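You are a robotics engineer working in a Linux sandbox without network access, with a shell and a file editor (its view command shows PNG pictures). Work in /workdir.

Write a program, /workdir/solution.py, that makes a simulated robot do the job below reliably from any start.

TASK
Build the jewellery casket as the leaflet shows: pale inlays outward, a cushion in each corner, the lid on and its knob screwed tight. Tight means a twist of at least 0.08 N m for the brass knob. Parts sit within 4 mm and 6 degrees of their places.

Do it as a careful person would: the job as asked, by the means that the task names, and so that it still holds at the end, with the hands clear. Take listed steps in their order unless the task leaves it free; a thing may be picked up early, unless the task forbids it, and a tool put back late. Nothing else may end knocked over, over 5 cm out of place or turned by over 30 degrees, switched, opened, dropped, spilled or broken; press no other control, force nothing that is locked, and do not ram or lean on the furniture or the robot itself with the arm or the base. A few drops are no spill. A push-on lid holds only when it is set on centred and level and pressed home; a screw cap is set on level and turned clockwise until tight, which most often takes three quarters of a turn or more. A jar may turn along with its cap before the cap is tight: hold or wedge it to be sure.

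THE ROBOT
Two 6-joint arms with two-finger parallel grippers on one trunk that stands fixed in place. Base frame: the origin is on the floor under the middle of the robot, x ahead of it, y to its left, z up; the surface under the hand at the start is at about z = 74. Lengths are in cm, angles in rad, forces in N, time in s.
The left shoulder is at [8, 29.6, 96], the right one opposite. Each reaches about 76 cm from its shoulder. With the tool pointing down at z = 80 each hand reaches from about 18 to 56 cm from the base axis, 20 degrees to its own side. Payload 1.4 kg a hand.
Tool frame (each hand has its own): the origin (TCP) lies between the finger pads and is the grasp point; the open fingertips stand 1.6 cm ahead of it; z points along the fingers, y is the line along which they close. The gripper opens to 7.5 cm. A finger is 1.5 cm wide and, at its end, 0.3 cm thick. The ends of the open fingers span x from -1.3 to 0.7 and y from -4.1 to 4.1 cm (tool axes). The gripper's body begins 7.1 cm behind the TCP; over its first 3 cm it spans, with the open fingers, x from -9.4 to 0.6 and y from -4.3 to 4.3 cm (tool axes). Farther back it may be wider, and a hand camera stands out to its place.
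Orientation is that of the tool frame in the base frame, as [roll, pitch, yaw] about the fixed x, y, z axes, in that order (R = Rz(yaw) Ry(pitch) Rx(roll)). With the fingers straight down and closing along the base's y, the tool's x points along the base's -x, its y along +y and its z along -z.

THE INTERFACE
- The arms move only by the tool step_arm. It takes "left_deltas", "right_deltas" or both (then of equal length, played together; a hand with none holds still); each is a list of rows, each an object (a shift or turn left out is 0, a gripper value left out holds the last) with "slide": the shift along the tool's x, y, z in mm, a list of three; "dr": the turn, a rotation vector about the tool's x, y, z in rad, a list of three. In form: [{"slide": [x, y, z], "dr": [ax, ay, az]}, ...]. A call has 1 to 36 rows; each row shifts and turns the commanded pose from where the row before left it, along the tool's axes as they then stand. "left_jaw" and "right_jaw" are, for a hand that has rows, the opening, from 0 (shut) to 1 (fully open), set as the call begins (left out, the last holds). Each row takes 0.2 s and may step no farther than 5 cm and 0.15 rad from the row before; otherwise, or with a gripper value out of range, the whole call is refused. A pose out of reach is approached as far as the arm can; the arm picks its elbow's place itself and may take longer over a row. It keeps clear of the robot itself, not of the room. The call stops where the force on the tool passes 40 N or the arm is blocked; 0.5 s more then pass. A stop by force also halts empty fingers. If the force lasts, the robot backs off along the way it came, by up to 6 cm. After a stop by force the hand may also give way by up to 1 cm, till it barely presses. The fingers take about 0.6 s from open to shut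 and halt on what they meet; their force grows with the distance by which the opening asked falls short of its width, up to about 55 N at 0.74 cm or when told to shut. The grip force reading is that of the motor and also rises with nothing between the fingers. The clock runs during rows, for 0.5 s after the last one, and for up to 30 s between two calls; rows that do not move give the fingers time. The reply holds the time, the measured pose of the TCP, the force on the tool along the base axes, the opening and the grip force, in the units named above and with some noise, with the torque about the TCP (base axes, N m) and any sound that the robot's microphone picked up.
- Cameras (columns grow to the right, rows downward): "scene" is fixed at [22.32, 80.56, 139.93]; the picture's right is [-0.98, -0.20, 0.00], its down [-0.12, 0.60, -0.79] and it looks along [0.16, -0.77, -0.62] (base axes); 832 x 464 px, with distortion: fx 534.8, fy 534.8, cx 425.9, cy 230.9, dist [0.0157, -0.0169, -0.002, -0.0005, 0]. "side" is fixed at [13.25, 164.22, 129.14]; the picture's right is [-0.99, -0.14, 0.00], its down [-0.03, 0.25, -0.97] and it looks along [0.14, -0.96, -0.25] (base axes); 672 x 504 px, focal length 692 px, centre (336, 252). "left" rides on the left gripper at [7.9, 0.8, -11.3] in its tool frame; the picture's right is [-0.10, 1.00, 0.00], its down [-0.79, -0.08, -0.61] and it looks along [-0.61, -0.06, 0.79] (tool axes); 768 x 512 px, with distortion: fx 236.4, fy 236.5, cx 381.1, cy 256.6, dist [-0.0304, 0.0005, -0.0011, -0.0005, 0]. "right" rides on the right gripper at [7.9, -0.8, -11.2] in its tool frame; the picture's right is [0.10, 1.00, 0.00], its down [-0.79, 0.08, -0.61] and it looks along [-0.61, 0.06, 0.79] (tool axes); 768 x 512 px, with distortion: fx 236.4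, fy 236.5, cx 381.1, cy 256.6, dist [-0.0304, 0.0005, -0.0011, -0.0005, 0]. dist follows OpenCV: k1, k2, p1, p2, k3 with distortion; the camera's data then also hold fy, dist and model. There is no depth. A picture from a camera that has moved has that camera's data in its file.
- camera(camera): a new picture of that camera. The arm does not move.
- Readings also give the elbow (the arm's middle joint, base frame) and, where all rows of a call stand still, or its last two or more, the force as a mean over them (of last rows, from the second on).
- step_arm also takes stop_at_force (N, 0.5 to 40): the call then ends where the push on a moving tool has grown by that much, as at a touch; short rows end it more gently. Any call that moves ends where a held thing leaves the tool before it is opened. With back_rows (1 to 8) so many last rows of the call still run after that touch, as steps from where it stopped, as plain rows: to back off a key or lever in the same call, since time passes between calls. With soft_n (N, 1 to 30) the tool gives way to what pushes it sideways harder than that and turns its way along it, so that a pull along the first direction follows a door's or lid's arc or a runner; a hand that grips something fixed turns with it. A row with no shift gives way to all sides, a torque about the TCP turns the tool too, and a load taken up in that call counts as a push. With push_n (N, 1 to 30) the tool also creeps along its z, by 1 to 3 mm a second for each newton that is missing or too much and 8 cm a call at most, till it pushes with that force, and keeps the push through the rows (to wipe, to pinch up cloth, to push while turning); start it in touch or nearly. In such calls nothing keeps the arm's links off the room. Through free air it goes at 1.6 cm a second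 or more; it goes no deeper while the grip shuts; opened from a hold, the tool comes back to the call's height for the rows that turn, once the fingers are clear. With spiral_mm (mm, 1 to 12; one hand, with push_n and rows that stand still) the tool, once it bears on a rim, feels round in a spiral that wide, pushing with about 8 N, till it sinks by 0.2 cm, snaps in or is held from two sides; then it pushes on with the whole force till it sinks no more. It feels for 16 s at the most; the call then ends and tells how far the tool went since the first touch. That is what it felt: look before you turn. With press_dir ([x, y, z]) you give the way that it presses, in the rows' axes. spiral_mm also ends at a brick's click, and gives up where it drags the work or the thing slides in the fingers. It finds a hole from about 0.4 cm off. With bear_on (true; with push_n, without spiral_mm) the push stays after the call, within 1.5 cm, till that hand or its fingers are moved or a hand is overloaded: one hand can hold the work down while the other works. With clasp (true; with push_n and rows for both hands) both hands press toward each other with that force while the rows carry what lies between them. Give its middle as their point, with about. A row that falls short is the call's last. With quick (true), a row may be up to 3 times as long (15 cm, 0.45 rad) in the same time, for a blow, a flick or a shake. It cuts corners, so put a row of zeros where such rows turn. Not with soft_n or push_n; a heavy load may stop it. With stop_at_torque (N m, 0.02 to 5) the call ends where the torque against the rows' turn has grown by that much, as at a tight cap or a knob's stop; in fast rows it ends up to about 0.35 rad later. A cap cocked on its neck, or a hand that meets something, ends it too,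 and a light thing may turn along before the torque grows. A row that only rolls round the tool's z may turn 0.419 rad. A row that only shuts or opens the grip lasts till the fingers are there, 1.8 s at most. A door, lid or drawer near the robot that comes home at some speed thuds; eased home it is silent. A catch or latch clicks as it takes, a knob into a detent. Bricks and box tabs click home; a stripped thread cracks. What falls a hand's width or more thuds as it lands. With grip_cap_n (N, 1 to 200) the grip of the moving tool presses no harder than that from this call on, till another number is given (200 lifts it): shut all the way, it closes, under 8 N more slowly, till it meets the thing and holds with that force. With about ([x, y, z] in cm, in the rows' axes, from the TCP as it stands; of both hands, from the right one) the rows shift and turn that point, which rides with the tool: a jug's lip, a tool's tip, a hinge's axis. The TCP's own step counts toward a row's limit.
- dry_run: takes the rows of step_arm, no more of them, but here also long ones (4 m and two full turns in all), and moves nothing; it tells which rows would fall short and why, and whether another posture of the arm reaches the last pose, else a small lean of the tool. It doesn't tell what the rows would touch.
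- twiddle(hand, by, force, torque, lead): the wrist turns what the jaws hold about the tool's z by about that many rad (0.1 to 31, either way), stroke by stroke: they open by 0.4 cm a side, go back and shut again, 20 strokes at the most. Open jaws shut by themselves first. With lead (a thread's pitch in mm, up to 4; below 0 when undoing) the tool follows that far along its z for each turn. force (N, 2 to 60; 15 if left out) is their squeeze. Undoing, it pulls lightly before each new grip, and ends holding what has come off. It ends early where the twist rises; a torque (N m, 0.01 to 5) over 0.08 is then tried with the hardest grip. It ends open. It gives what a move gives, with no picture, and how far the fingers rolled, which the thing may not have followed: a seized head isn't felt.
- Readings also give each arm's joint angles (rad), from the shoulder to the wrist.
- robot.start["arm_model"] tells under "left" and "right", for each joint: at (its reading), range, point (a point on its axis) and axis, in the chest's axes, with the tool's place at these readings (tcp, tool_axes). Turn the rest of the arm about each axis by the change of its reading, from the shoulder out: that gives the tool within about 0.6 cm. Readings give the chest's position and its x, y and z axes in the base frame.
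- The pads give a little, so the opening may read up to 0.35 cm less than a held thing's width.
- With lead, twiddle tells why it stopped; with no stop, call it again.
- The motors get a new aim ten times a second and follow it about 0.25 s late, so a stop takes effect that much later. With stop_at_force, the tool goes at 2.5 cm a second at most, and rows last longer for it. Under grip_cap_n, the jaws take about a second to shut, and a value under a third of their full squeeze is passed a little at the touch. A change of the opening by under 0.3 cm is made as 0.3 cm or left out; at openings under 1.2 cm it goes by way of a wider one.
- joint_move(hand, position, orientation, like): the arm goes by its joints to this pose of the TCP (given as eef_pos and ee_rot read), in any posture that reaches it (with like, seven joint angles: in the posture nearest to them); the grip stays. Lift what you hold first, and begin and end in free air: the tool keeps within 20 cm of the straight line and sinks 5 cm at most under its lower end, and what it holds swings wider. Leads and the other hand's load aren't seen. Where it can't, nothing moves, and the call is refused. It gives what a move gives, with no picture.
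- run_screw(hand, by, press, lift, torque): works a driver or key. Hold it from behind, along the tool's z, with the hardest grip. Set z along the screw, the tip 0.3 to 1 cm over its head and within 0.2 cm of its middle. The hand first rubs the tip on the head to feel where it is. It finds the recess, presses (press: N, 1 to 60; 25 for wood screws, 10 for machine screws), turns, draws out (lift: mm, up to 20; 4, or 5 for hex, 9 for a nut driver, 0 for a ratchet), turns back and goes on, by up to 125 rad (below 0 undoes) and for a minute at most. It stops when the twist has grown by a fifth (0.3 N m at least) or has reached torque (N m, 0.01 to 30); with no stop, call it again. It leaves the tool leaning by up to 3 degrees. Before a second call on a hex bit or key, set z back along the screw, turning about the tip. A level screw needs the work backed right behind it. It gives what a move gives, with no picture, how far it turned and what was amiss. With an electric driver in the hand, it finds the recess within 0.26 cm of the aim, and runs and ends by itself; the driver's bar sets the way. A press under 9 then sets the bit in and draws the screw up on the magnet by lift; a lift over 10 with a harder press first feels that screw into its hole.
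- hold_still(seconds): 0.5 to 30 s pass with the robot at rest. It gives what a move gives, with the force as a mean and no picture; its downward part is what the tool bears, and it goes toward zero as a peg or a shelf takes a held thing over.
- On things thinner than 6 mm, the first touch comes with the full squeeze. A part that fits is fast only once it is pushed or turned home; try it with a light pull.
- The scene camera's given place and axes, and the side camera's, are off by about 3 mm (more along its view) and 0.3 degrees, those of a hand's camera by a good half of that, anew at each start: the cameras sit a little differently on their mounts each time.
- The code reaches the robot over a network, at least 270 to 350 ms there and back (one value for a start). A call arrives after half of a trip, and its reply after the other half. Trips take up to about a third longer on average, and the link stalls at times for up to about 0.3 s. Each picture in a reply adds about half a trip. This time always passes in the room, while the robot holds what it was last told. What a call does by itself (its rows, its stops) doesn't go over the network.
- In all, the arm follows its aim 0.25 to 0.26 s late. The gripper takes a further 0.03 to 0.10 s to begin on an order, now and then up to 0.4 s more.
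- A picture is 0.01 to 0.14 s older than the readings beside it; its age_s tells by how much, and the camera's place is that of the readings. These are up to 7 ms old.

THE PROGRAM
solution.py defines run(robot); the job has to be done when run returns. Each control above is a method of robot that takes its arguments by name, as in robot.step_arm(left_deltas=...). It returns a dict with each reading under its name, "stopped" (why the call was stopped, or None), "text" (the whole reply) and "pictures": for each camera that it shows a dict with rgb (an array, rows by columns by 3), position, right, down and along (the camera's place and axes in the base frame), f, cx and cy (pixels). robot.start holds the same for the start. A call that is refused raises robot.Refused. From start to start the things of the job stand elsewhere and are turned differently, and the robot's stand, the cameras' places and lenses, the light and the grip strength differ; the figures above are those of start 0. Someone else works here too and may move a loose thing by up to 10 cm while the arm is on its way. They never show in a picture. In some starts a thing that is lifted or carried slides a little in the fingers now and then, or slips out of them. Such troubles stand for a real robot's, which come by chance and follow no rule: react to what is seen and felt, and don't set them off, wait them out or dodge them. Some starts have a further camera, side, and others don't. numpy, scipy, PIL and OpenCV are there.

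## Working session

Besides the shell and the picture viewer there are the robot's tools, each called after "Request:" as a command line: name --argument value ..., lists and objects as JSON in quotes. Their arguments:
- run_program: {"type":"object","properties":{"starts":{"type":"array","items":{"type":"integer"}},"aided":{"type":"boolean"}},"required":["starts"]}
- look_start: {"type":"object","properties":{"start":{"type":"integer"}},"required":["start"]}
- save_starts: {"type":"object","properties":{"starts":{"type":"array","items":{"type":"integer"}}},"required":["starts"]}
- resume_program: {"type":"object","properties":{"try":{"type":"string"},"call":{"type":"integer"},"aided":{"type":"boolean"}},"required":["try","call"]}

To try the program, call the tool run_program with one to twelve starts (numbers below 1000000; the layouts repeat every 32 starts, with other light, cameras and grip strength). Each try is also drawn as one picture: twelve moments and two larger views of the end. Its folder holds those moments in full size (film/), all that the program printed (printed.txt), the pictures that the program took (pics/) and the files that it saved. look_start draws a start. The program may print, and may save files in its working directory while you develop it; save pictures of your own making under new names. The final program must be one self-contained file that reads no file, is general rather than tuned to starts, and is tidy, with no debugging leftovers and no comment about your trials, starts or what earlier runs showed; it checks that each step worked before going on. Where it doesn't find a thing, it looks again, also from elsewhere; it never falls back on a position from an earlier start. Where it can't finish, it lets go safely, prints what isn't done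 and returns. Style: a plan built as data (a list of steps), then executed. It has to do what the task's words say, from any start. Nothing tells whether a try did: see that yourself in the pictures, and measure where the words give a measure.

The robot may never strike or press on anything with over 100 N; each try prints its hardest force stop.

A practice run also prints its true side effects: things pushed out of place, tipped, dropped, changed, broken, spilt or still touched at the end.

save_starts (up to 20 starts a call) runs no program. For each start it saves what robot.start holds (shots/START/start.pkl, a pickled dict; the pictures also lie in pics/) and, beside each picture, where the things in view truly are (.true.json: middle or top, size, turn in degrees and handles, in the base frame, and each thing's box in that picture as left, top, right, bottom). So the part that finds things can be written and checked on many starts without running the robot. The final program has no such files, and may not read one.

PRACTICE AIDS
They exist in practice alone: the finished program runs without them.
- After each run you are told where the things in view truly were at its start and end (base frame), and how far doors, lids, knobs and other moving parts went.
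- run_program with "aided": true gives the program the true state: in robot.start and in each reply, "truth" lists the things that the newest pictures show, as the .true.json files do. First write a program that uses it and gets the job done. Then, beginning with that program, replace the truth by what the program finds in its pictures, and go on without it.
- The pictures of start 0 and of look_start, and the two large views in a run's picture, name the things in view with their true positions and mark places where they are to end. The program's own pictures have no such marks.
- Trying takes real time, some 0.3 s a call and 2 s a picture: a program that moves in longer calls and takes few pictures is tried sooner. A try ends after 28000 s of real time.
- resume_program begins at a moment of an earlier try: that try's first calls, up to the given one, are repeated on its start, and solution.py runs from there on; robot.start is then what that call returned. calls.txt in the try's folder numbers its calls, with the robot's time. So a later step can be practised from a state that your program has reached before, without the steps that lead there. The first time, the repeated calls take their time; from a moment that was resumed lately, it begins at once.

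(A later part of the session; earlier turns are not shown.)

```bash
cd /workdir; cat src/see.py src/find.py; cat dev/nt.sh dev/ck.py dev/show.py
```

```text
import cv2
from kit import *

# ---------------------------------------------------------------- fitting the model to pictures

# Slices through a finger in the tool frame: z, least x, greatest x, inner y, outer y.
FINGER = np.array([(1.6, -0.5, 0.7, 0.0, 0.3), (0.0, -2.0, 0.8, 0.07, 0.87), (-2.0, -4.0, 0.85, 0.16, 1.66),
                   (-4.3, -8.5, 1.0, 0.26, 2.76), (-6.9, -9.2, 0.7, 0.3, 2.8)])


class View:
    """A picture, with the camera's pose as told and as fitted (T)."""

    def __init__(self, picture):
        self.rgb = np.asarray(picture['rgb'], np.uint8)
        self.h, self.w = self.rgb.shape[:2]
        self.f = np.array([picture['f'], picture.get('fy', picture['f'])])
        self.c = np.array([picture['cx'], picture['cy']])
        self.dist = np.array(picture.get('dist', np.zeros(5)), float)
        U, _, V = np.linalg.svd(np.stack([picture['right'], picture['down'], picture['along']], 1))
        self.told = self.T = frame(picture['position'], U @ V)
        self.mask = np.zeros((self.h, self.w), bool)

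    def pixels(self, C):
        """Pixels of points given in the camera's frame."""
        xy = np.clip(C[..., :2] / np.maximum(C[..., 2:], 1e-3), -2.6, 2.6)
        x, y = xy[..., 0], xy[..., 1]
        k1, k2, p1, p2, k3 = self.dist
        r = x * x + y * y
        g = 1 + r * (k1 + r * (k2 + r * k3))
        return np.stack([x * g + 2 * p1 * x * y + p2 * (r + 2 * x * x),
                         y * g + p1 * (r + 2 * y * y) + 2 * p2 * x * y], -1) * self.f + self.c

    def project(self, P):
        return self.pixels(apply(inv(self.T), P))

    def rays(self, uv):
        C = np.ones((len(uv), 3))
        C[:, :2] = (uv - self.c) / self.f
        for _ in range(4):
            C[:, :2] += (uv - self.pixels(C)) / self.f
        return C @ self.T[:3, :3].T

    def shows(self, P, margin=3):
        """Which points lie inside the picture and off the masked part."""
        C = apply(inv(self.T), P)
        uv = self.pixels(C)
        spread = np.linalg.norm(C[:, :2] / np.maximum(C[:, 2:], 1e-3) * self.f / (self.w, self.h), axis=1)
        ok = ((C[:, 2] > 2) & (spread < 0.9) & (uv > margin).all(1)
              & (uv < (self.w - 1 - margin, self.h - 1 - margin)).all(1))
        u, v = np.round(uv[ok]).astype(int).T
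        ok[ok] = ~self.mask[v, u]
        return ok

    def sample(self, uv, image=None):
        uv, image = uv.astype(np.float32), self.rgb.astype(np.float32) if image is None else image
        return cv2.remap(image, uv[..., 0], uv[..., 1], cv2.INTER_LINEAR, borderMode=cv2.BORDER_REPLICATE)

    def mask_out(self, solids):
        """Masks convex solids, each given by points in the camera's frame."""
        mask = self.mask.astype(np.uint8)
        for C in solids:
            cv2.fillConvexPoly(mask, cv2.convexHull(np.round(self.pixels(C)).astype(np.int32)), 1)
        self.mask = cv2.dilate(mask, np.ones((9, 9))) > 0

    def mask_gripper(self, mount, gap):
        """Masks the hand's own fingers and body; mount is the camera's pose in the tool frame."""
        solids = [grid((-9, 1.0), (-5, 5), (-7.5, -5.7)), grid((-8, 0.8), (-3.6, 3.6), (-13, -7))]
        for side in (-1, 1):
            rings = [grid(s[1:3], side * (gap / 2 + s[3:]), s[:1]) for s in FINGER]
            solids += [np.vstack(pair) for pair in zip(rings, rings[1:])]
        self.mask_out([apply(inv(mount), P) for P in solids])


def tone(colour):
    """Log brightness and red-green balance: what edges are told by."""
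    level = np.log(colour + 12)
    return np.stack([level.mean(-1), 2.5 * (level[..., 1] - level[..., 0])], -1)


def outline(view, P):
    """Evenly spread points and directions along the outline that a convex skin has in a view."""
    P = P[cv2.convexHull(view.project(P).astype(np.float32), returnPoints=False)[:, 0]]
    D = np.roll(P, -1, 0) - P
    ends = np.r_[0, np.cumsum(np.linalg.norm(D, axis=1))]
    at = np.interp(np.arange(0.15, ends[-1], 0.3), ends, np.arange(len(ends)))
    i = at.astype(int)
    return P[i] + (at - i)[:, None] * D[i], unit(D[i])


def visible_edges(view, bodies, wanted, room=2.0):
    """Edge points of the wanted bodies that show a clean step, with their normals and that step."""
    rounded = wanted[0].shape.skin is not None
    if rounded:
        P, D = outline(view, apply(wanted[0].T, wanted[0].shape.skin))
        bodies = [b for b in bodies if b is not wanted[0]]
    else:
        P = np.vstack([apply(b.T, b.shape.P) for b in wanted])
        D = np.vstack([b.shape.D @ b.T[:3, :3].T for b in wanted])
    eye = view.T[:3, 3]
    i = np.flatnonzero(view.shows(P))
    rays = P[i] - eye
    i = i[cast(bodies, eye, rays)[0] > 1 - (0.3 if rounded else 0.03) / np.linalg.norm(rays, axis=1)]
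    uv = view.project(P[i])
    normal = unit(view.project(P[i] + 0.01 * D[i]) - uv)[:, ::-1] * (1, -1)
    probes = uv[:, None] + np.array([-room, -0.25, 0.25, room])[:, None] * normal[:, None]
    _, mat, _, N = cast(bodies, eye, view.rays(probes.reshape(-1, 2)))
    mat, N = mat.reshape(-1, 4), N.reshape(-1, 4, 3)
    if rounded:
        mat[:, :2], N[:, :2] = wanted[0].shape.mat[0], 0.5 * Z
    even = ((mat[:, ::2] == mat[:, 1::2]) & (np.abs(N[:, ::2] - N[:, 1::2]).sum(2) < 0.3)).all(1)
    shade = tone(COLOURS[mat[:, 1:3]] * (0.55 + 0.45 * N[:, 1:3, 2:].clip(-0.5, 1)))
    step = shade[:, 1] - shade[:, 0]
    ok = even & (np.linalg.norm(step, axis=1) > 0.2) & ((mat != UNKNOWN).all(1) | (not wanted[0].firm))
    return P[i][ok], normal[ok], step[ok]


def find_edges(view, P, normal, step, reach):
    """Searches along each normal for the expected step; gives its pixel and a weight."""
    def profile(at, offsets):
        line = at[:, None] + offsets[:, None] * normal[:, None]
        return sum(view.sample(line + a * normal[:, None, ::-1] * (-1, 1), rgb) for a in (-1.2, 0, 1.2)) / 3

    if not len(P):
        return np.zeros((0, 2)), np.zeros(0)
    rgb = view.rgb.astype(np.float32)
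    pitch, k = (0.5, 3) if reach < 9 else (1.0, 2)
    n = round(reach / pitch) + k + 1
    offsets, at = np.arange(-n, n + 1) * pitch, view.project(P)
    tones = tone(profile(at, offsets))
    rise, e = tones[:, 2 * k:] - tones[:, :-2 * k], unit(step)[:, None]
    score = (rise * e).sum(2) - 0.4 * np.abs(rise[..., 0] * e[..., 1] - rise[..., 1] * e[..., 0])
    offsets, peak = offsets[k:-k], np.zeros(score.shape, bool)
    peak[:, 1:-1] = (score[:, 1:-1] >= score[:, :-2]) & (score[:, 1:-1] > score[:, 2:])
    worth = np.minimum(score / np.linalg.norm(step, axis=1)[:, None], 1) * np.exp(-0.5 * (offsets / reach) ** 2)
    worth = np.where(peak & (score > 0.12), worth, 0)
    at, worth = at + offsets[worth.argmax(1), None] * normal, worth.max(1)
    near = np.arange(-5, 6) * 0.5
    for _ in range(2 if reach < 9 else 0):
        c = profile(at, near)
        w = np.maximum((np.diff(c, axis=1) * (c[:, 8] - c[:, 2])[:, None]).sum(2), 0) ** 2 * np.hanning(12)[1:-1]
        at = at + ((w * (near[1:] - 0.25)).sum(1) / (w.sum(1) + 1e-9))[:, None] * normal
    return at, np.where(worth > 0.2, np.minimum(1.5 * worth, 1), 0)


def align(thing, views, bodies, wanted, sigma, reaches, prior=None):
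    """Moves thing (a view, or the one wanted body) till the wanted edges lie on those in the views.

    sigma is how far it may be from the prior along and about its own axes, as six numbers or as a
    root of their covariance. Gives the share of edge points that match, and how many do.
    """
    prior = thing.T if prior is None else prior
    root = np.linalg.inv(np.diag(sigma) if np.ndim(sigma) == 1 else sigma)

    def misses(T):
        out = []
        for view, (P, normal, at) in zip(views, found):
            to_camera = inv(T) if thing is view else inv(view.T) @ T @ inv(start)
            out.append(((view.pixels(apply(to_camera, P)) - at) * normal).sum(1))
        return np.concatenate(out)

    for reach in reaches:
        start, found, weight = thing.T, [], []
        for view in views:
            P, normal, step = visible_edges(view, bodies, wanted)
            at, w = find_edges(view, P, normal, step, reach)
            found.append((P, normal, at))
            weight.append(w)
        weight = np.concatenate([[], *weight])
        if weight.sum() < 4:
            return 0., 0
        for scale in (reach / 2, reach / 3, reach / 5, max(reach / 8, 0.4)):
            r = misses(thing.T)
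            J = np.stack([(misses(moved(thing.T, 1e-4 * d)) - r) / 1e-4 for d in np.eye(6)], 1)
            w = weight / (1 + (r / scale) ** 2) ** 2 / max(scale, 0.7) ** 2
            off = twist(np.eye(4), inv(prior) @ thing.T)
            thing.T = moved(thing.T, -np.linalg.solve(J.T @ (J * w[:, None]) + root.T @ root,
                                                      J.T @ (w * r) + root.T @ root @ off))
    matched = (np.abs(misses(thing.T)) < 1) & (weight > 0)
    return matched.mean(), matched.sum()


def agreement(body, views, bodies, shifts=np.zeros((1, 3))):
    """For each shift, how many more of a body's edge points the views bear out than not; and how many they show."""
    total, count = np.zeros(len(shifts)), 0
    for view in views:
        P, normal, step = visible_edges(view, bodies, [body], 1.5)
        if len(P):
            line = view.project(P + shifts[:, None])[:, :, None] + np.array([-2, -1, 1, 2])[:, None] * normal[:, None]
            tones = tone(view.sample(line.reshape(len(shifts), -1, 2))).reshape(len(shifts), -1, 4, 2)
            rise = ((tones[:, :, 2:] - tones[:, :, :2]) * unit(step)[:, None]).sum(3).max(2)
            total += (np.clip(rise / (0.6 * np.linalg.norm(step, axis=1).clip(0, 0.6)), -0.3, 1) - 0.45).sum(1)
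            count += len(P)
    return total, count


def merit(body, views, bodies):
    """About 0.3 for a body that is where the views show it, and below zero for one that is not."""
    score, count = agreement(body, views, bodies)
    return score[0] / (count + 20)


def felt_and_velvet(view):
    """How green and how red each pixel is, each from 0 to 1."""
    r, g, b = np.moveaxis(np.log(cv2.GaussianBlur(view.rgb.astype(np.float32), (0, 0), 1.2) + 6), -1, 0)
    return np.dstack([np.minimum(g - r + 0.03, g - b - 0.05) / 0.08, (r - 2 * g + b - 0.5) / 0.2]).clip(0, 1)


def aim_roughly(view, bodies, span=0.14):
    """Turns the camera till felt and velvet lie where the picture has them."""
    uv = grid(np.arange(4, view.w, 9), np.arange(4, view.h, 9))
    rays = view.rays(uv[~view.mask[uv[:, 1], uv[:, 0]]].astype(float))
    length, mat, _, _ = cast(bodies, view.T[:3, 3], rays)
    known = (mat != UNKNOWN) & (length < 90)
    if known.sum() < 50:
        return
    P = (view.T[:3, 3] + length[:, None] * rays)[known]
    want = np.stack([np.where(mat[known] == FELT, 1, -1), np.where(mat[known] == VELVET, 2, -1)], 1)
    maps = np.dstack([cv2.GaussianBlur(felt_and_velvet(view), (0, 0), 3), np.ones((view.h, view.w))])
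    maps[view.mask] = 0
    maps = np.pad(maps[1:-1, 1:-1], ((1, 1), (1, 1), (0, 0))).astype(np.float32)

    def score(T):
        m = view.sample(view.pixels(apply(inv(T), P))[None], maps)[0]
        return ((2 * m[:, :2] - m[:, 2:]) * want).sum() / max(m[:, 2].sum(), 0.7 * len(P))

    for step, n in ((span / 3, 3), (span / 7, 1), (span / 14, 1)):
        turns = grid(*[np.arange(-n, n + 1) * step] * 3)
        view.T = max((moved(view.T, np.r_[0, 0, 0, turn]) for turn in turns), key=score)
from itertools import islice, product
from see import *

# ---------------------------------------------------------------- finding things


def kit_as_laid_out(S):
    """The bench at S with the panels and dividers in their rack and the lid on its rest."""
    names = ('long panel',) * 2 + ('short panel',) * 2 + ('long divider',) + ('cross divider',) * 2
    racked = [Body(name, shape, S @ frame((RACK_X - k * RACK_PITCH, RACK_Y, MAT_Z)), True)
              for k, (name, shape) in enumerate(zip(names, RACKED))]
    return [Body('bench', BENCH, S, True), *racked, Body('lid', LID, S @ frame(LID_REST), True)]


def find_bench(view):
    """The bench frame as a fixed camera sees it, or None."""
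    ground = np.c_[grid(np.arange(-26, 18, 1.5), np.arange(-42, 43, 1.5))]
    length, mat, _, _ = cast(kit_as_laid_out(np.eye(4)), 1e3 * Z, np.c_[ground, np.full(len(ground), MAT_Z - 1e3)])
    P = np.c_[ground, 1e3 + length * (MAT_Z - 1e3)]
    want = np.stack([np.select([mat == FELT, mat == TABLE], [1, -1], -0.3),
                     np.select([mat == VELVET, mat == WALNUT], [6, -3], 0)], 1)
    maps = cv2.GaussianBlur(felt_and_velvet(view), (0, 0), 2)
    maps = np.pad(maps[1:-1, 1:-1], ((1, 1), (1, 1), (0, 0))).astype(np.float32)

    def pose(x):
        return frame((x[0], x[1], 0), rz(x[2]))

    def score(x):
        return (view.sample(view.project(apply(pose(x), P))[None], maps)[0] * want).sum()

    best = max(grid(np.arange(30, 72, 2.5), np.arange(-25, 26, 2.5), (-0.15, 0, 0.15)), key=score)
    for step in (1, 0.5, 0.2):
        best = max(best + grid(*[np.arange(-2, 3) * step * unit_ for unit_ in (1, 1, 0.04)]), key=score)
    bodies = kit_as_laid_out(pose(best))
    view.T = view.told
    share, count = align(view, [view], bodies, bodies, [1, 1, 1, 0.01, 0.01, 0.01], (10, 6, 3, 2))
    S = view.told @ inv(view.T) @ pose(best)
    eye = view.told[:3, 3]
    centre = eye + (apply(S, MAT_Z * Z) - eye) * (MAT_Z - eye[2]) / (apply(S, MAT_Z * Z) - eye)[2]
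    return pose((*centre[:2], heading(S))) if share > 0.45 and count > 200 else None


def ramp(x, zero, one):
    return np.clip((x - zero) / (one - zero), 0, 1)


def ground(S, P):
    """Height of the table, the mat or the casket's base under points."""
    x, y, _ = apply(inv(S), P).T
    on_mat = (x > MAT_X[0]) & (x < MAT_X[1]) & (np.abs(y) < MAT_Y)
    return np.select([(np.abs(x) < 7.2) & (np.abs(y) < 9.6), on_mat], [FLOOR_Z, MAT_Z], TABLE_Z)


def clues(view, bodies):
    """At half size: how far each pixel speaks for an unknown post, cushion, knob or paper, and its known depth."""
    h, w = view.h // 2, view.w // 2
    uv = grid(np.arange(h), np.arange(w))[:, ::-1] * 2 + 0.5
    free = ~view.mask[:2 * h:2, :2 * w:2]
    depth, mat = np.zeros((h, w), np.float32), np.full((h, w), UNKNOWN)
    depth[free], hit, _, normal = cast(bodies, view.T[:3, 3], view.rays(uv[free.ravel()]))
    mat[free] = np.where(np.isin(hit, (BEECH, MAPLE)) & (normal[:, 2] < 0.5) | (hit == STEEL), WALNUT, hit)
    level = np.log(cv2.resize(view.rgb[:2 * h, :2 * w], (w, h), interpolation=cv2.INTER_AREA) + 8.)
    if (mat == FELT).sum() < 200:
        return np.zeros((h, w, 5), np.float32)
    level -= np.median(level[mat == FELT], 0)
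    red, yellow, light = level[..., 0] - level[..., 1], level[..., 1] - level[..., 2], level.mean(2)

    def near(*materials):
        return cv2.dilate(np.isin(mat, materials).astype(np.uint8), np.ones((3, 3)))

    velvet = ramp(red - yellow, 0.6, 0.9)
    dark = np.maximum(ramp(light - 1.5 * red, -0.45, -0.85), 1 - near(TABLE, BEECH, MAPLE, PAPER, UNKNOWN))
    brass = ramp(yellow - 0.8 * red + 0.15 * np.minimum(light + 0.3, 0), 0.03, 0.2) * ramp(red, 0.05, 0.15)
    walnut = ramp(red, 0.1, 0.22) * ramp(red + yellow, 0.1, 0.25) * (1 - velvet) * dark
    walnut *= 1 - brass * ramp(light, -0.8, -0.4)
    paper = ramp(yellow + red, 0.2, 0.08) * ramp(red, 0.05, 0.1) * ramp(light, -0.6, -0.3)
    maps = [match * (1 - near(material)) * (1 - 0.3 * near(PAPER, UNKNOWN)) - (1 - match) * doubt for match, material, doubt
            in ((walnut, WALNUT, 1), (velvet, VELVET, 1), (brass, BRASS, 0.4), (paper, UNKNOWN, 1))]
    return np.dstack([*maps, depth]).astype(np.float32)


def support(sights, P, kind):
    """From -1 to 1: how well the views agree that the points are filled by that kind of thing."""
    flat, total, weight = P.reshape(-1, 3), 0, 0.8
    for view, maps in sights:
        C = apply(inv(view.T), flat)
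        u, v = np.round((view.pixels(C).T - 0.5) / 2).astype(int)
        inside = (u >= 0) & (v >= 0) & (u < maps.shape[1]) & (v < maps.shape[0]) & (np.abs(C[:, 0]) < 2 * C[:, 2])
        found = maps[v * inside, u * inside]
        seen = inside & (found[:, -1] > C[:, 2] - 0.3)
        total, weight = total + found[:, kind] * seen, weight + seen * np.maximum(np.abs(found[:, kind]), 0.3)
    return (total / weight).reshape(P.shape[:-1])


def find_leaflet(S, views, bodies):
    """The leaflet, where its lower part shows as paper against the table."""
    sights = [(view, clues(view, bodies)) for view in views]
    sheet = grid((0,), np.arange(-20, 21, 2.), (0.4, 1, 2, 4, 7, 10))

    def pose(x):
        return S @ frame((x[0], x[1], TABLE_Z), rz(x[2]) @ ry(LEAFLET_LEAN))

    def best_of(options):
        return options[support(sights, np.array([apply(pose(x), points) for x in options]), 3).dot(weight).argmax()]

    around = np.vstack([grid((0,), (-23, -22, 22, 23), (0.4, 1, 2, 4, 7, 10)),
                        grid((-1, -2), np.arange(-20, 21, 2.), (0,)) @ ry(LEAFLET_LEAN)])
    points, weight = np.vstack([sheet, around]), np.r_[np.ones(len(sheet)), -np.ones(len(around))]
    best = best_of(grid(np.arange(13, 28, 1.), np.arange(-21, 22, 3.), np.arange(-0.4, 0.41, 0.05)))
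    for step in (1, 0.4):
        best = best_of(best + grid(*[np.arange(-3, 4) * step * scale for scale in (0.6, 1.2, 0.03)]))
    return Body('leaflet', LEAFLET, pose(best))


def candidates(S, sights, bodies, name):
    """Yields the likeliest poses of unknown things of that name, each with a score."""
    cell, heights = 0.3, np.arange(0.8, 6, 0.7)
    xs, ys = np.arange(max(TABLE_EDGE - 1, 16.6 - S[0, 3]), 24, cell), np.arange(-48, 48, cell)
    P = apply(S, grid(xs, ys, (0,)))
    P[:, 2] = ground(S, P)
    P, layers = P.reshape(len(xs), len(ys), 3), {}

    def filled(points, least=-1):
        """For each place on the ground, the mean support at these points about it."""
        total = 0
        for x, y, z in points:
            k = np.abs(heights - z).argmin()
            if k not in layers:
                layer = support(sights, P + heights[k] * Z, ('post', 'cushion', 'knob').index(name))
                for leaflet in (b for b in bodies if b.name == 'leaflet'):
                    behind, along, _ = np.moveaxis(apply(inv(leaflet.T), P + heights[k] * Z), -1, 0)
                    layer[(behind > -0.5) & (np.abs(along) < 21)] = -0.3
                layers[k] = np.pad(cv2.blur(layer.astype(np.float32), (3, 3)), 16)
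            i, j = 16 + round(x / cell), 16 + round(y / cell)
            total = total + layers[k][i:i + len(xs), j:j + len(ys)].clip(least)
        return total / len(points)

    if name == 'post':
        poses = [np.eye(4)] + [frame(z * Z, rz(yaw) @ ry(tilt * DEG)) @ frame(-3.3 * Z)
                               for z, tilt in ((POST_HALF, 90), (1.9, 90), (2.5, 60))
                               for yaw in np.arange(12 if tilt == 90 else 24) * np.pi / 12]
        core, around = grid((0,), (0,), (1.5, 2.5, 3.5, 4.5, 5.5)), grid((0,), (-1.9, 1.9), (1.5, 3.5, 5.5))
        scores = [np.minimum(filled(apply(T, core[:3])), filled(apply(T, core[2:]))) - 0.1 * (T[2, 3] > 1 or T[2, 2] > 0.1)
                  - filled(np.vstack([apply(T, around), apply(T, around @ rz(np.pi / 2))[3:]]), 0) for T in poses]
        scores[0] += 0.2
    else:
        inner, outer, levels = (1.5, 3.6, (0.8, 2.2)) if name == 'cushion' else (0.8, 2.4, (1.5, 2.2))
        poses = [np.eye(4)]
        scores = [filled(turned([(r, z) for r in (inner / 2, inner) for z in levels])[::5])
                  - filled(turned([(outer, z) for z in levels])[::4], 0)]
    scores = np.array([cv2.GaussianBlur(score, (0, 0), 1) for score in scores]) * (xs > TABLE_EDGE + 0.3)[:, None]
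    while scores.max() > 0.05:
        k, i, j = np.unravel_index(scores.argmax(), scores.shape)
        yield frame(P[i, j], S[:3, :3]) @ poses[k], scores.max()
        reach = {'post': 3.4 if k else 2, 'cushion': 3.8, 'knob': 2.5}[name]
        scores[:, np.linalg.norm(P - P[i, j], axis=2) < reach] = 0


def overlaps(body, others):
    """Whether the core of a body would lie inside, or right against, any of the others."""
    bounds = body.shape.bounds
    core = apply(body.T, bounds.mean(0) + grid(*[(-0.3, 0, 0.3)] * 3) * np.maximum(bounds[1] - bounds[0], 2.4))
    return any((b.shape.material(apply(inv(b.T), core)) != AIR).mean() > 0.2 for b in others)


def upright(T):
    return T[2, 2] > 0.9


def resting_poses(S, body):
    """The ways that a thing which was only roughly found may lie."""
    T = body.T
    if body.name == 'post' and not upright(T):
        middle = frame(3.3 * Z)
        ends = [T, T @ frame(6.6 * Z, rx(np.pi))][:1 + (T[2, 2] < 0.3)]
        return [end @ middle @ frame(R=rx(a)) @ inv(middle) for end in ends for a in (-0.1, 0, 0.1)]
    if body.name == 'knob':
        return [T]
    rim = apply(T, turned([(3.2, 0)]))
    fall = ((ground(S, rim).mean() - ground(S, rim))[:, None] * (rim - T[:3, 3])).sum(0)
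    leans = [T]
    if body.name == 'cushion' and fall.any():
        leans.append(frame(np.r_[T[:2, 3], 74.8], expm(0.4 * unit(np.cross(Z, fall))) @ T[:3, :3]))
    return [lean @ frame(R=rz(a)) for lean in leans for a in np.arange(5) * np.pi / 10]


def turn_by_grooves(post, views, bodies):
    """Turns a post about its axis by quarters till its grooves are where the views have uneven faces."""
    across, votes = (-0.66, 0.66, -0.24, 0, 0.24), np.zeros(4)
    others = [b for b in bodies if b is not post]
    patches = [(grid((-POST_HALF,), across, np.arange(2, 5.8, 0.6)), -X), (grid((-0.74, -0.66), across, (POST_TALL,)), Z)]
    for k, view, (patch, normal) in product(range(4), views, patches):
        T, eye = post.T @ frame(R=rz(k * np.pi / 2)), view.T[:3, 3]
        P = apply(T, patch)
        facing = unit(eye - P.mean(0)) @ T[:3, :3] @ normal
        if facing > 0.3 and view.shows(P).all() and (cast(others, eye, P - eye)[0] > 1).all():
            uv, rim = view.project(P), np.abs(patch[:, 1]) > 0.5
            tones = tone(view.sample(uv[None])[0])
            middle = [tones[patch[:, 1] == a].mean(0) - tones[rim].mean(0) for a in across[2:]]
            size = np.linalg.norm(uv[patch[:, 1] == across[0]] - uv[patch[:, 1] == across[1]], axis=1).mean()
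            votes[k] += ramp(size, 3, 15) * facing * (ramp(np.linalg.norm(middle, axis=1).mean(), 0.02, 0.25) - 0.25)
    k = (votes + np.roll(votes, -1)).argmax()
    post.T, post.margin = post.T @ frame(R=rz(k * np.pi / 2)), np.abs(votes[:2] - votes[2:]).min()


def refine(body, views, bodies, starts=None, span=0.3):
    """Fits a strewn thing to the views, from the best of some poses and of shifts within a span."""
    views = [view for view in views if view.shows(apply(body.T, grid(*body.shape.bounds.T))).any()]
    sigma = {'post': [0.4, 0.4, 0.03, 0.004, 0.004, 0.3] if upright(body.T) else [0.3, 0.3, 0.5, 0.12, 0.12, 0.05],
             'cushion': [0.5, 0.5, 0.3, 0.2, 0.2, 0.3], 'knob': [0.4, 0.4, 0.03, 0.02, 0.02, 0.01]}[body.name]
    shifts, tried = grid(*[np.arange(-span, span + 0.01, 0.15)] * 2, (0,)), []
    for body.T in starts or [body.T]:
        scores, _ = agreement(body, views, bodies, shifts)
        tried.append((scores.max(), shifted(body.T, shifts[scores.argmax()])))
    fits = []
    for _, body.T in sorted(tried, key=lambda fit: -fit[0])[:1 if upright(body.T) and body.name != 'cushion' else 3]:
        align(body, views, bodies, [body], sigma, (5, 3, 2))
        fits.append((agreement(body, views, bodies)[0], body.T))
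    body.T = max(fits, key=lambda fit: fit[0])[1]
    if body.name == 'post':
        turn_by_grooves(body, views, bodies)
        align(body, views, bodies, [body], sigma, (2,))
    body.merit = merit(body, views, bodies)


def find_loose(S, views, bodies, name, shape, count):
    """Up to so many things of that name that the views show and that are not among the bodies yet."""
    sights, found = [(view, clues(view, bodies)) for view in views], []
    for T, score in islice(candidates(S, sights, bodies, name), 2 * count + 3):
        body = Body(name, shape, T)
        if score < 0.1 or len(found) >= count and score + 0.8 < found[count - 1][0]:
            break
        known = bodies + [b for _, b in found]
        refine(body, views, known + [body], resting_poses(S, body), 1.35)
        note('candidate', name, score, body.merit, body.margin, apply(inv(S), body.middle()), body.T[2, 2], overlaps(body, known))  # dev
        if body.merit > 0.04 and not overlaps(body, known):
            found = sorted(found + [(score + 2.5 * body.merit, body)], key=lambda f: -f[0])
    return [body for _, body in found[:count]]
#!/bin/bash
# nt.sh run [from] [to] : notes without the routine lines
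awk -v a=${2:-0} -v b=${3:-99999} '{c=$1; gsub(/[][]/,"",c)} /^\[[0-9]+\] /{n=c+0} n>=a && n<=b' /workdir/runs/$1/notes.txt | grep -E '^\[[0-9]+\] ' | grep -vE "${V:-follow|look |candidate|choose|slipped}" | sed -E 's/ +/ /g; s/\[ /[/g; s/ \]/]/g' | cut -c1-${W:-170}
from data import *
from work import *
import kit,work
def load_ck(run,c):
    class U(pickle.Unpickler):
        def persistent_load(s,n): return None if n in('robot','view') else getattr(kit,n)
    return U(open(f'/workdir/runs/{run}/ck{c:04d}.pkl','rb')).load()
"""show.py run call[:cm] ... : crops about the body noted at these calls, with its fitted edges."""
from data import *
from plan import KINDS
def shown(L,call,cm=9,W=330,which=-1,edges=True):
    c,a,k=[n for n in L['notes'] if n[0]==call and 'pose' in n[2]][which]
    v=[v for v in L['views'] if v.k['shot']==k['of_shot']][0]; b=Body(k['name'],KINDS[k['name']].shape,k['pose']); P=b.middle()
    im=crop(v,P,cm,W,.6); C=apply(inv(v.T),P); s=W/(cm*v.f[0]/C[2]); c0=v.project(P); im2=im.copy()
    for p in v.project(visible_edges(v,[b,Body('g',Shape([box(300,300,(0,70),TABLE)]),np.eye(4))],[b],.3)[0]): cv2.circle(im2,tuple(np.round(((p-c0)*s+W/2)*16).astype(int)),14,(255,255,0),-1,cv2.LINE_AA,4)
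    cv2.putText(im,f'{call} {a[0]}',(3,14),0,.5,(255,255,255)); return im,im2
if __name__=='__main__':
    want=[[float(x) for x in a.split(':')] for a in sys.argv[2:]]; L=load_run(sys.argv[1],lambda c:any(-3<c-w[0]<=0 for w in want))
    ims=[shown(L,int(w[0]),*w[1:2]) for w in want]; out=[]
    for i in range(0,len(ims),4):
        g=ims[i:i+4]; pad=[g[0][0]*0]*(4-len(g))*(len(ims)>4); out+=[x[0] for x in g]+pad+[x[1] for x in g]+pad
    tile(out,min(4,len(ims)))
```

View /workdir/start0/pics/000_scene.png

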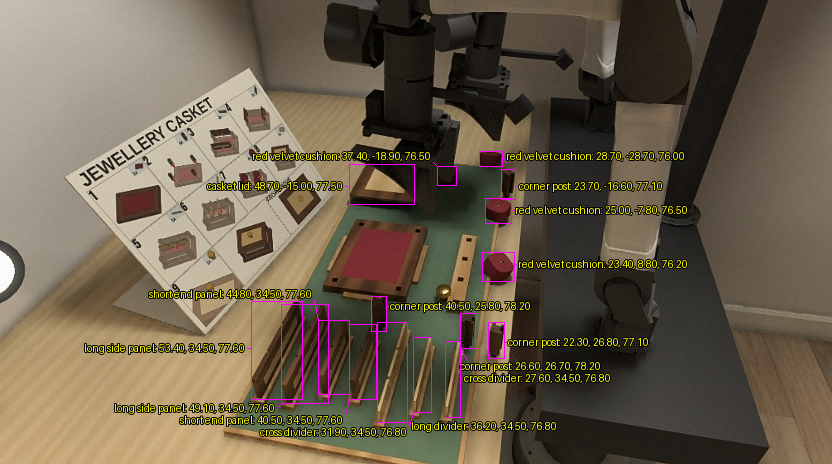

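```bash
cd /workdir; ls runs | tail -30 | tr '\n' ' '; cat t6.py; cat dev/data.py dev/dbg.py; dev/nt.sh 013_start0 | tail -32
```

```text
009_start4 009_start5 009_start6 009_start7 009_start8 009_start9 010_start10 010_start14 010_start2 010_start20 010_start21 010_start24 010_start27 010_start4 010_start7 011_start0 012_start0 013_start0 014_start0 014_start3 015_start0 015_start3 016_start0 017_start0 018_start0 018_start3 019_start0 019_start3 020_start0 020_start3 import sys; sys.path.insert(0,'dev')
from data import *
from plan import *
class R:
    def __init__(s,n): s.start=pickle.load(open(f'shots/{n}/start.pkl','rb'))
def world_of(s):
    S=frame(true_base(s)); W=World(S)
    W.bodies.append(Body('leaflet',LEAFLET,S@frame((19,0,TABLE_Z),ry(LEAFLET_LEAN))))
    for n,T,t in true_loose(s,S):
        if n=='post':
            if t['tilt']>10:
                c=T[:3,3]; out=0. if c[0]-S[0,3]>11 else -np.pi/2 if c[1]-S[1,3]<-30 else 1.2
                T=frame(c,rz(out)@ry(t['tilt']*DEG))
            W.bodies.append(Body(n,POST,T@frame(-POST_TALL/2*Z)))
        else:
            c=T[:3,3]; ax=-Y if c[1]-S[1,3]>-37 else X
            W.bodies.append(Body(n,CUSHION,frame(c,expm(ax*t['tilt']*DEG)@T[:3,:3])@frame(-1.4*Z)))
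    W.bodies.append(Body('knob',KNOB,S@frame((-11,12,MAT_Z))))
    return W
def describe(m):
    h=m.hand; k=KINDS[m.body.name]; out=h.side[0].upper()
    for T,final in((m.body.T,False),(m.target,m.final)):
        t=T@m.pinch; lean,c=stance(h,k,T,m.pinch,(0,k.gates[0][0]+.8) if final else (0,1.5),np.zeros(3) if final else m.pinch[:3,3])
        out+=f"{np.arccos(-t[2,2].clip(-1,1))/DEG:.0f}"+(f"~{lean/DEG:.0f}" if lean else '')+'>'
    return out[:-1]+('' if m.final else '*')
if __name__=='__main__':
  for s in map(int,sys.argv[1:]):
    W=world_of(s); r=R(s); H=[Hand(r,x,W) for x in('left','right')]; line=f'{s} {W.S[:2,3].round()}'; t=time.time()
    for name in KINDS:
        line+=' |'
        for _ in range(9):
            if not free_seats(W,name): break
            m=choose(H,name)
            if not m: line+=' FAIL'; break
            line+=' '+describe(m); m.body.T=m.target; m.body.seat=m.target if m.final else None
    print(line,round(time.time()-t),flush=True)
from dbg import *
from hand import *
import glob,os,sys,json
sys.path.insert(0,'/workdir')
from truth import things
STATE['quiet']=True
def load_pic(f):
    c=json.load(open(f[:-4]+'.json')); c['rgb']=cv2.imread(f)[...,::-1].copy(); return c
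def load_run(d,calls=None):
    L=pickle.load(open(f'/workdir/runs/{d}/log.pkl','rb')); views=[]
    files=[f for f in sorted(glob.glob(f'/workdir/runs/{d}/pics/*.png'),key=lambda f:int(os.path.basename(f).split('_')[0])) if not os.path.basename(f).startswith('000')]
    for c,a,k in L['notes']:
        if ('pic' in k or 'shot' in k) and (calls is None or calls(c)):
            v=View(k['pic'] if 'pic' in k else load_pic(files[k['shot']-1])); v.T=k['T']; m=k['mask'] if 'pic' in k else np.frombuffer(zlib.decompress(k['mask']),np.uint8)
            v.mask=np.unpackbits(m)[:v.h*v.w].reshape(v.h,v.w)>0; v.call=c; v.what=a; v.k=k; views.append(v)
    L['views']=views; return L
def true_base(s):
    lid=[x for x in things(s%32) if x['name']=='casket lid'][0]['centre']; return np.array([lid[0]-3.7,lid[1]+25,0])
def bgr(v): return (255*(v.rgb/255)**.7).astype(np.uint8)[...,::-1].copy()
def bench_of(L): return find_bench(View(L['start']['pictures']['scene']))
def true_loose(s,S):
    """True things expressed in the frame in which the run saw the bench (upright ones only are exact)."""
    M=S@frame(-true_base(s)); out=[]
    for t in things(s%32):
        if t['name']=='corner post': out.append(('post',M@frame(t['centre'],rz(t['yaw']*DEG)),t))
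        if 'cushion' in t['name']: out.append(('cushion',M@frame(t['centre'],rz(t['yaw']*DEG)),t))
    return out
RUNS=[d for d in sorted(os.listdir('/workdir/runs')) if d[:3] in('009','010')]
def crop(v,P,cm=9,W=220,gamma=.8):
    C=apply(inv(v.T),P); c=v.project(P); s=W/(cm*v.f[0]/max(C[2],1))
    im=cv2.warpAffine(v.rgb.astype(np.float32),np.array([[s,0,W/2-s*c[0]],[0,s,W/2-s*c[1]]]),(W,W),flags=cv2.INTER_CUBIC)
    return (255*(im.clip(0,255)/255)**gamma).astype(np.uint8)[...,::-1].copy()
import sys; sys.path.insert(0,'/workdir/src')
from see import *
from arm import *
import pickle
np.set_printoptions(precision=3,suppress=True,linewidth=200)
def draw(view,bodies,wanted=None,s=2,mask=True,room=.3,col=(255,255,0)):
    im=cv2.resize((255*(view.rgb/255)**.65).astype(np.uint8),None,fx=s,fy=s,interpolation=cv2.INTER_CUBIC)[...,::-1].copy()
    P,_,_=visible_edges(view,bodies,wanted or bodies,room)
    for p in view.project(P): cv2.circle(im,tuple(np.round(((p+.5)*s-.5)*16).astype(int)),11,col,-1,cv2.LINE_AA,4)
    if mask:
        cs,_=cv2.findContours(cv2.resize(view.mask.astype(np.uint8),None,fx=s,fy=s,interpolation=cv2.INTER_NEAREST),cv2.RETR_LIST,cv2.CHAIN_APPROX_NONE); cv2.drawContours(im,cs,-1,(0,0,255),1)
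    return im
def zoom(view,bodies,wanted,P,w=120,W=480,**k):
    s=max(1,round(W/w)); im=draw(view,bodies,wanted,s,**k); c=(view.project(np.array(P,float))+.5)*s
    return cv2.warpAffine(im,np.array([[1,0,W/2-int(c[0])],[0,1,W/2-int(c[1])]],float),(W,W))
def tile(ims,cols,out='/workdir/v/a.png'):
    ims=list(ims)+[ims[0]*0]*(-len(ims)%cols)
    cv2.imwrite(out,np.vstack([np.hstack(ims[i:i+cols]) for i in range(0,len(ims),cols)]))
def kit_bodies(bx,by):
    S=frame((bx,by,0))
    return [Body('bench',BENCH,S)]+[Body(f'r{k}',s,S@frame((RACK_X-k*RACK_PITCH,RACK_Y,MAT_Z))) for k,s in enumerate(RACKED)]+[Body('lid',LID,S@frame(LID_REST))]
def scatter(x,y,c,title='',W=440,H=400):
    im=np.full((H,W,3),255,np.uint8); x,y,c=map(np.array,(x,y,c)); fx=lambda v:(35+(v-x.min())/np.ptp(x)*(W-45)); fy=lambda v:(H-22-(v-y.min())/np.ptp(y)*(H-45))
    for v,f,hor in((x,fx,0),(y,fy,1)):
        st=10**np.floor(np.log10(np.ptp(v)/3)); st*=1 if np.ptp(v)/st<9 else 2 if np.ptp(v)/st<18 else 5
        for t in np.arange(np.ceil(v.min()/st)*st,v.max(),st):
            p=int(f(t)); cv2.line(im,(0,p) if hor else (p,0),(W,p) if hor else (p,H),(220,220,220)); cv2.putText(im,'%g'%round(t,4),(0,p) if hor else (p-8,H-5),0,.38,(0,0,0))
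    col=cv2.applyColorMap((255*(c-c.min())/(np.ptp(c)+1e-9)).astype(np.uint8)[None],cv2.COLORMAP_JET)[0]
    for a,b,k in zip(x,y,col): cv2.circle(im,(int(fx(a)),int(fy(b))),2,k.tolist(),-1)
    cv2.putText(im,title+' c %.3g..%.3g'%(c.min(),c.max()),(5,12),0,.42,(0,0,0)); return im
[199] nudged [1.33 0.2]
[203] nudged [0.89 1.37 1.34 0.16]
[205] landed [0. 0.] read -1.994 seen [-0.53 0.42 -1.25 0.32 0.51 0.01]
[215] nudged [0.95 0.78 0.69 0.69 0.41 0.16]
[217] nudged [0.71 0.14]
[219] landed [0.65 0.] read -2.095 seen [-0.77 0.1 -1.6 0.15 0.61 0.07]
[226] nudged [0.67 0.41 0.17]
[234] nudged [0.65 0.65 0.53 0.98 0.94 0.99 0.6 0.14]
[236] landed [-0.65 0.] read -1.982 seen [-0.15 -0.39 -1.43 0.17 0.61 -0.01]
[246] nudged [1.74 1.43 0.6 0.5 0.56 0.25]
[255] nudged [0.88 0.59 0.47 0.47 0.41 1.77 1.66 0.74 0.13]
[257] landed [0. 0.65] read -1.545 seen [1.2 0.07 -1.02 0.42 0.21 -0.1]
[267] nudged [1.37 0.8 1.33 1.13 1.08 0.19]
[279] nudged [0.81 3.3 1.21 0.61 3.08 3.21 0.5 0.64 0.69 0.75 0.36 0.28]
[281] landed [0. -0.65] read -1.882 seen [-0.59 -0.04 -1.55 0.13 0.59 0.04]
[298] nudged [1.82 1.31 0.5 0.48 0.62 1.07 0.98 0.66 0.63 0.6 1.26 0.5]
[302] nudged [0.75 0.42 0.39 0.16]
[304] landed [0.65 0.65] read -1.469 seen [-0.29 -0.04 -1.19 0.27 0.5 0.23]
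[311] nudged [1.4 1.09 0.27]
[312] nudged [0.13]
[314] landed [-0.65 -0.65] read -1.623 seen [-0.27 0.08 -1.22 0.01 0.68 0.15]
[323] nudged [1.39 1.08 1.06 0.8 0.09]
[328] nudged [0.61 0.47 0.49 0.38 0.29]
[330] landed [0.65 -0.65] read -4.182 seen [-0.83 0.21 -3.9 0.45 0.78 0.]
[332] sink -0.45 -0.059 [11.3 -4.7 1.1]
[333] sunk -0.819 [-0.24 -0.33 -0.82 0.19 0.11 -0.15]
[335] jaw 2.6 200 -> 2.63 0.0
[338] left post 0.097 [-0.07 0.34 -0. -0.03 0.01 0.16]
[338] CHECKPOINT post
[338] move left [24.44 -17.24 77.12] [39.98 1.47 75.45] True tool [-0. 10. -89.65]
[342] inspect post -0.003 0.002 [-2.82 -1.21 -0.01 0.27 -0.25 -90.85]
[342] TROUBLE the post is not where it was seen
```

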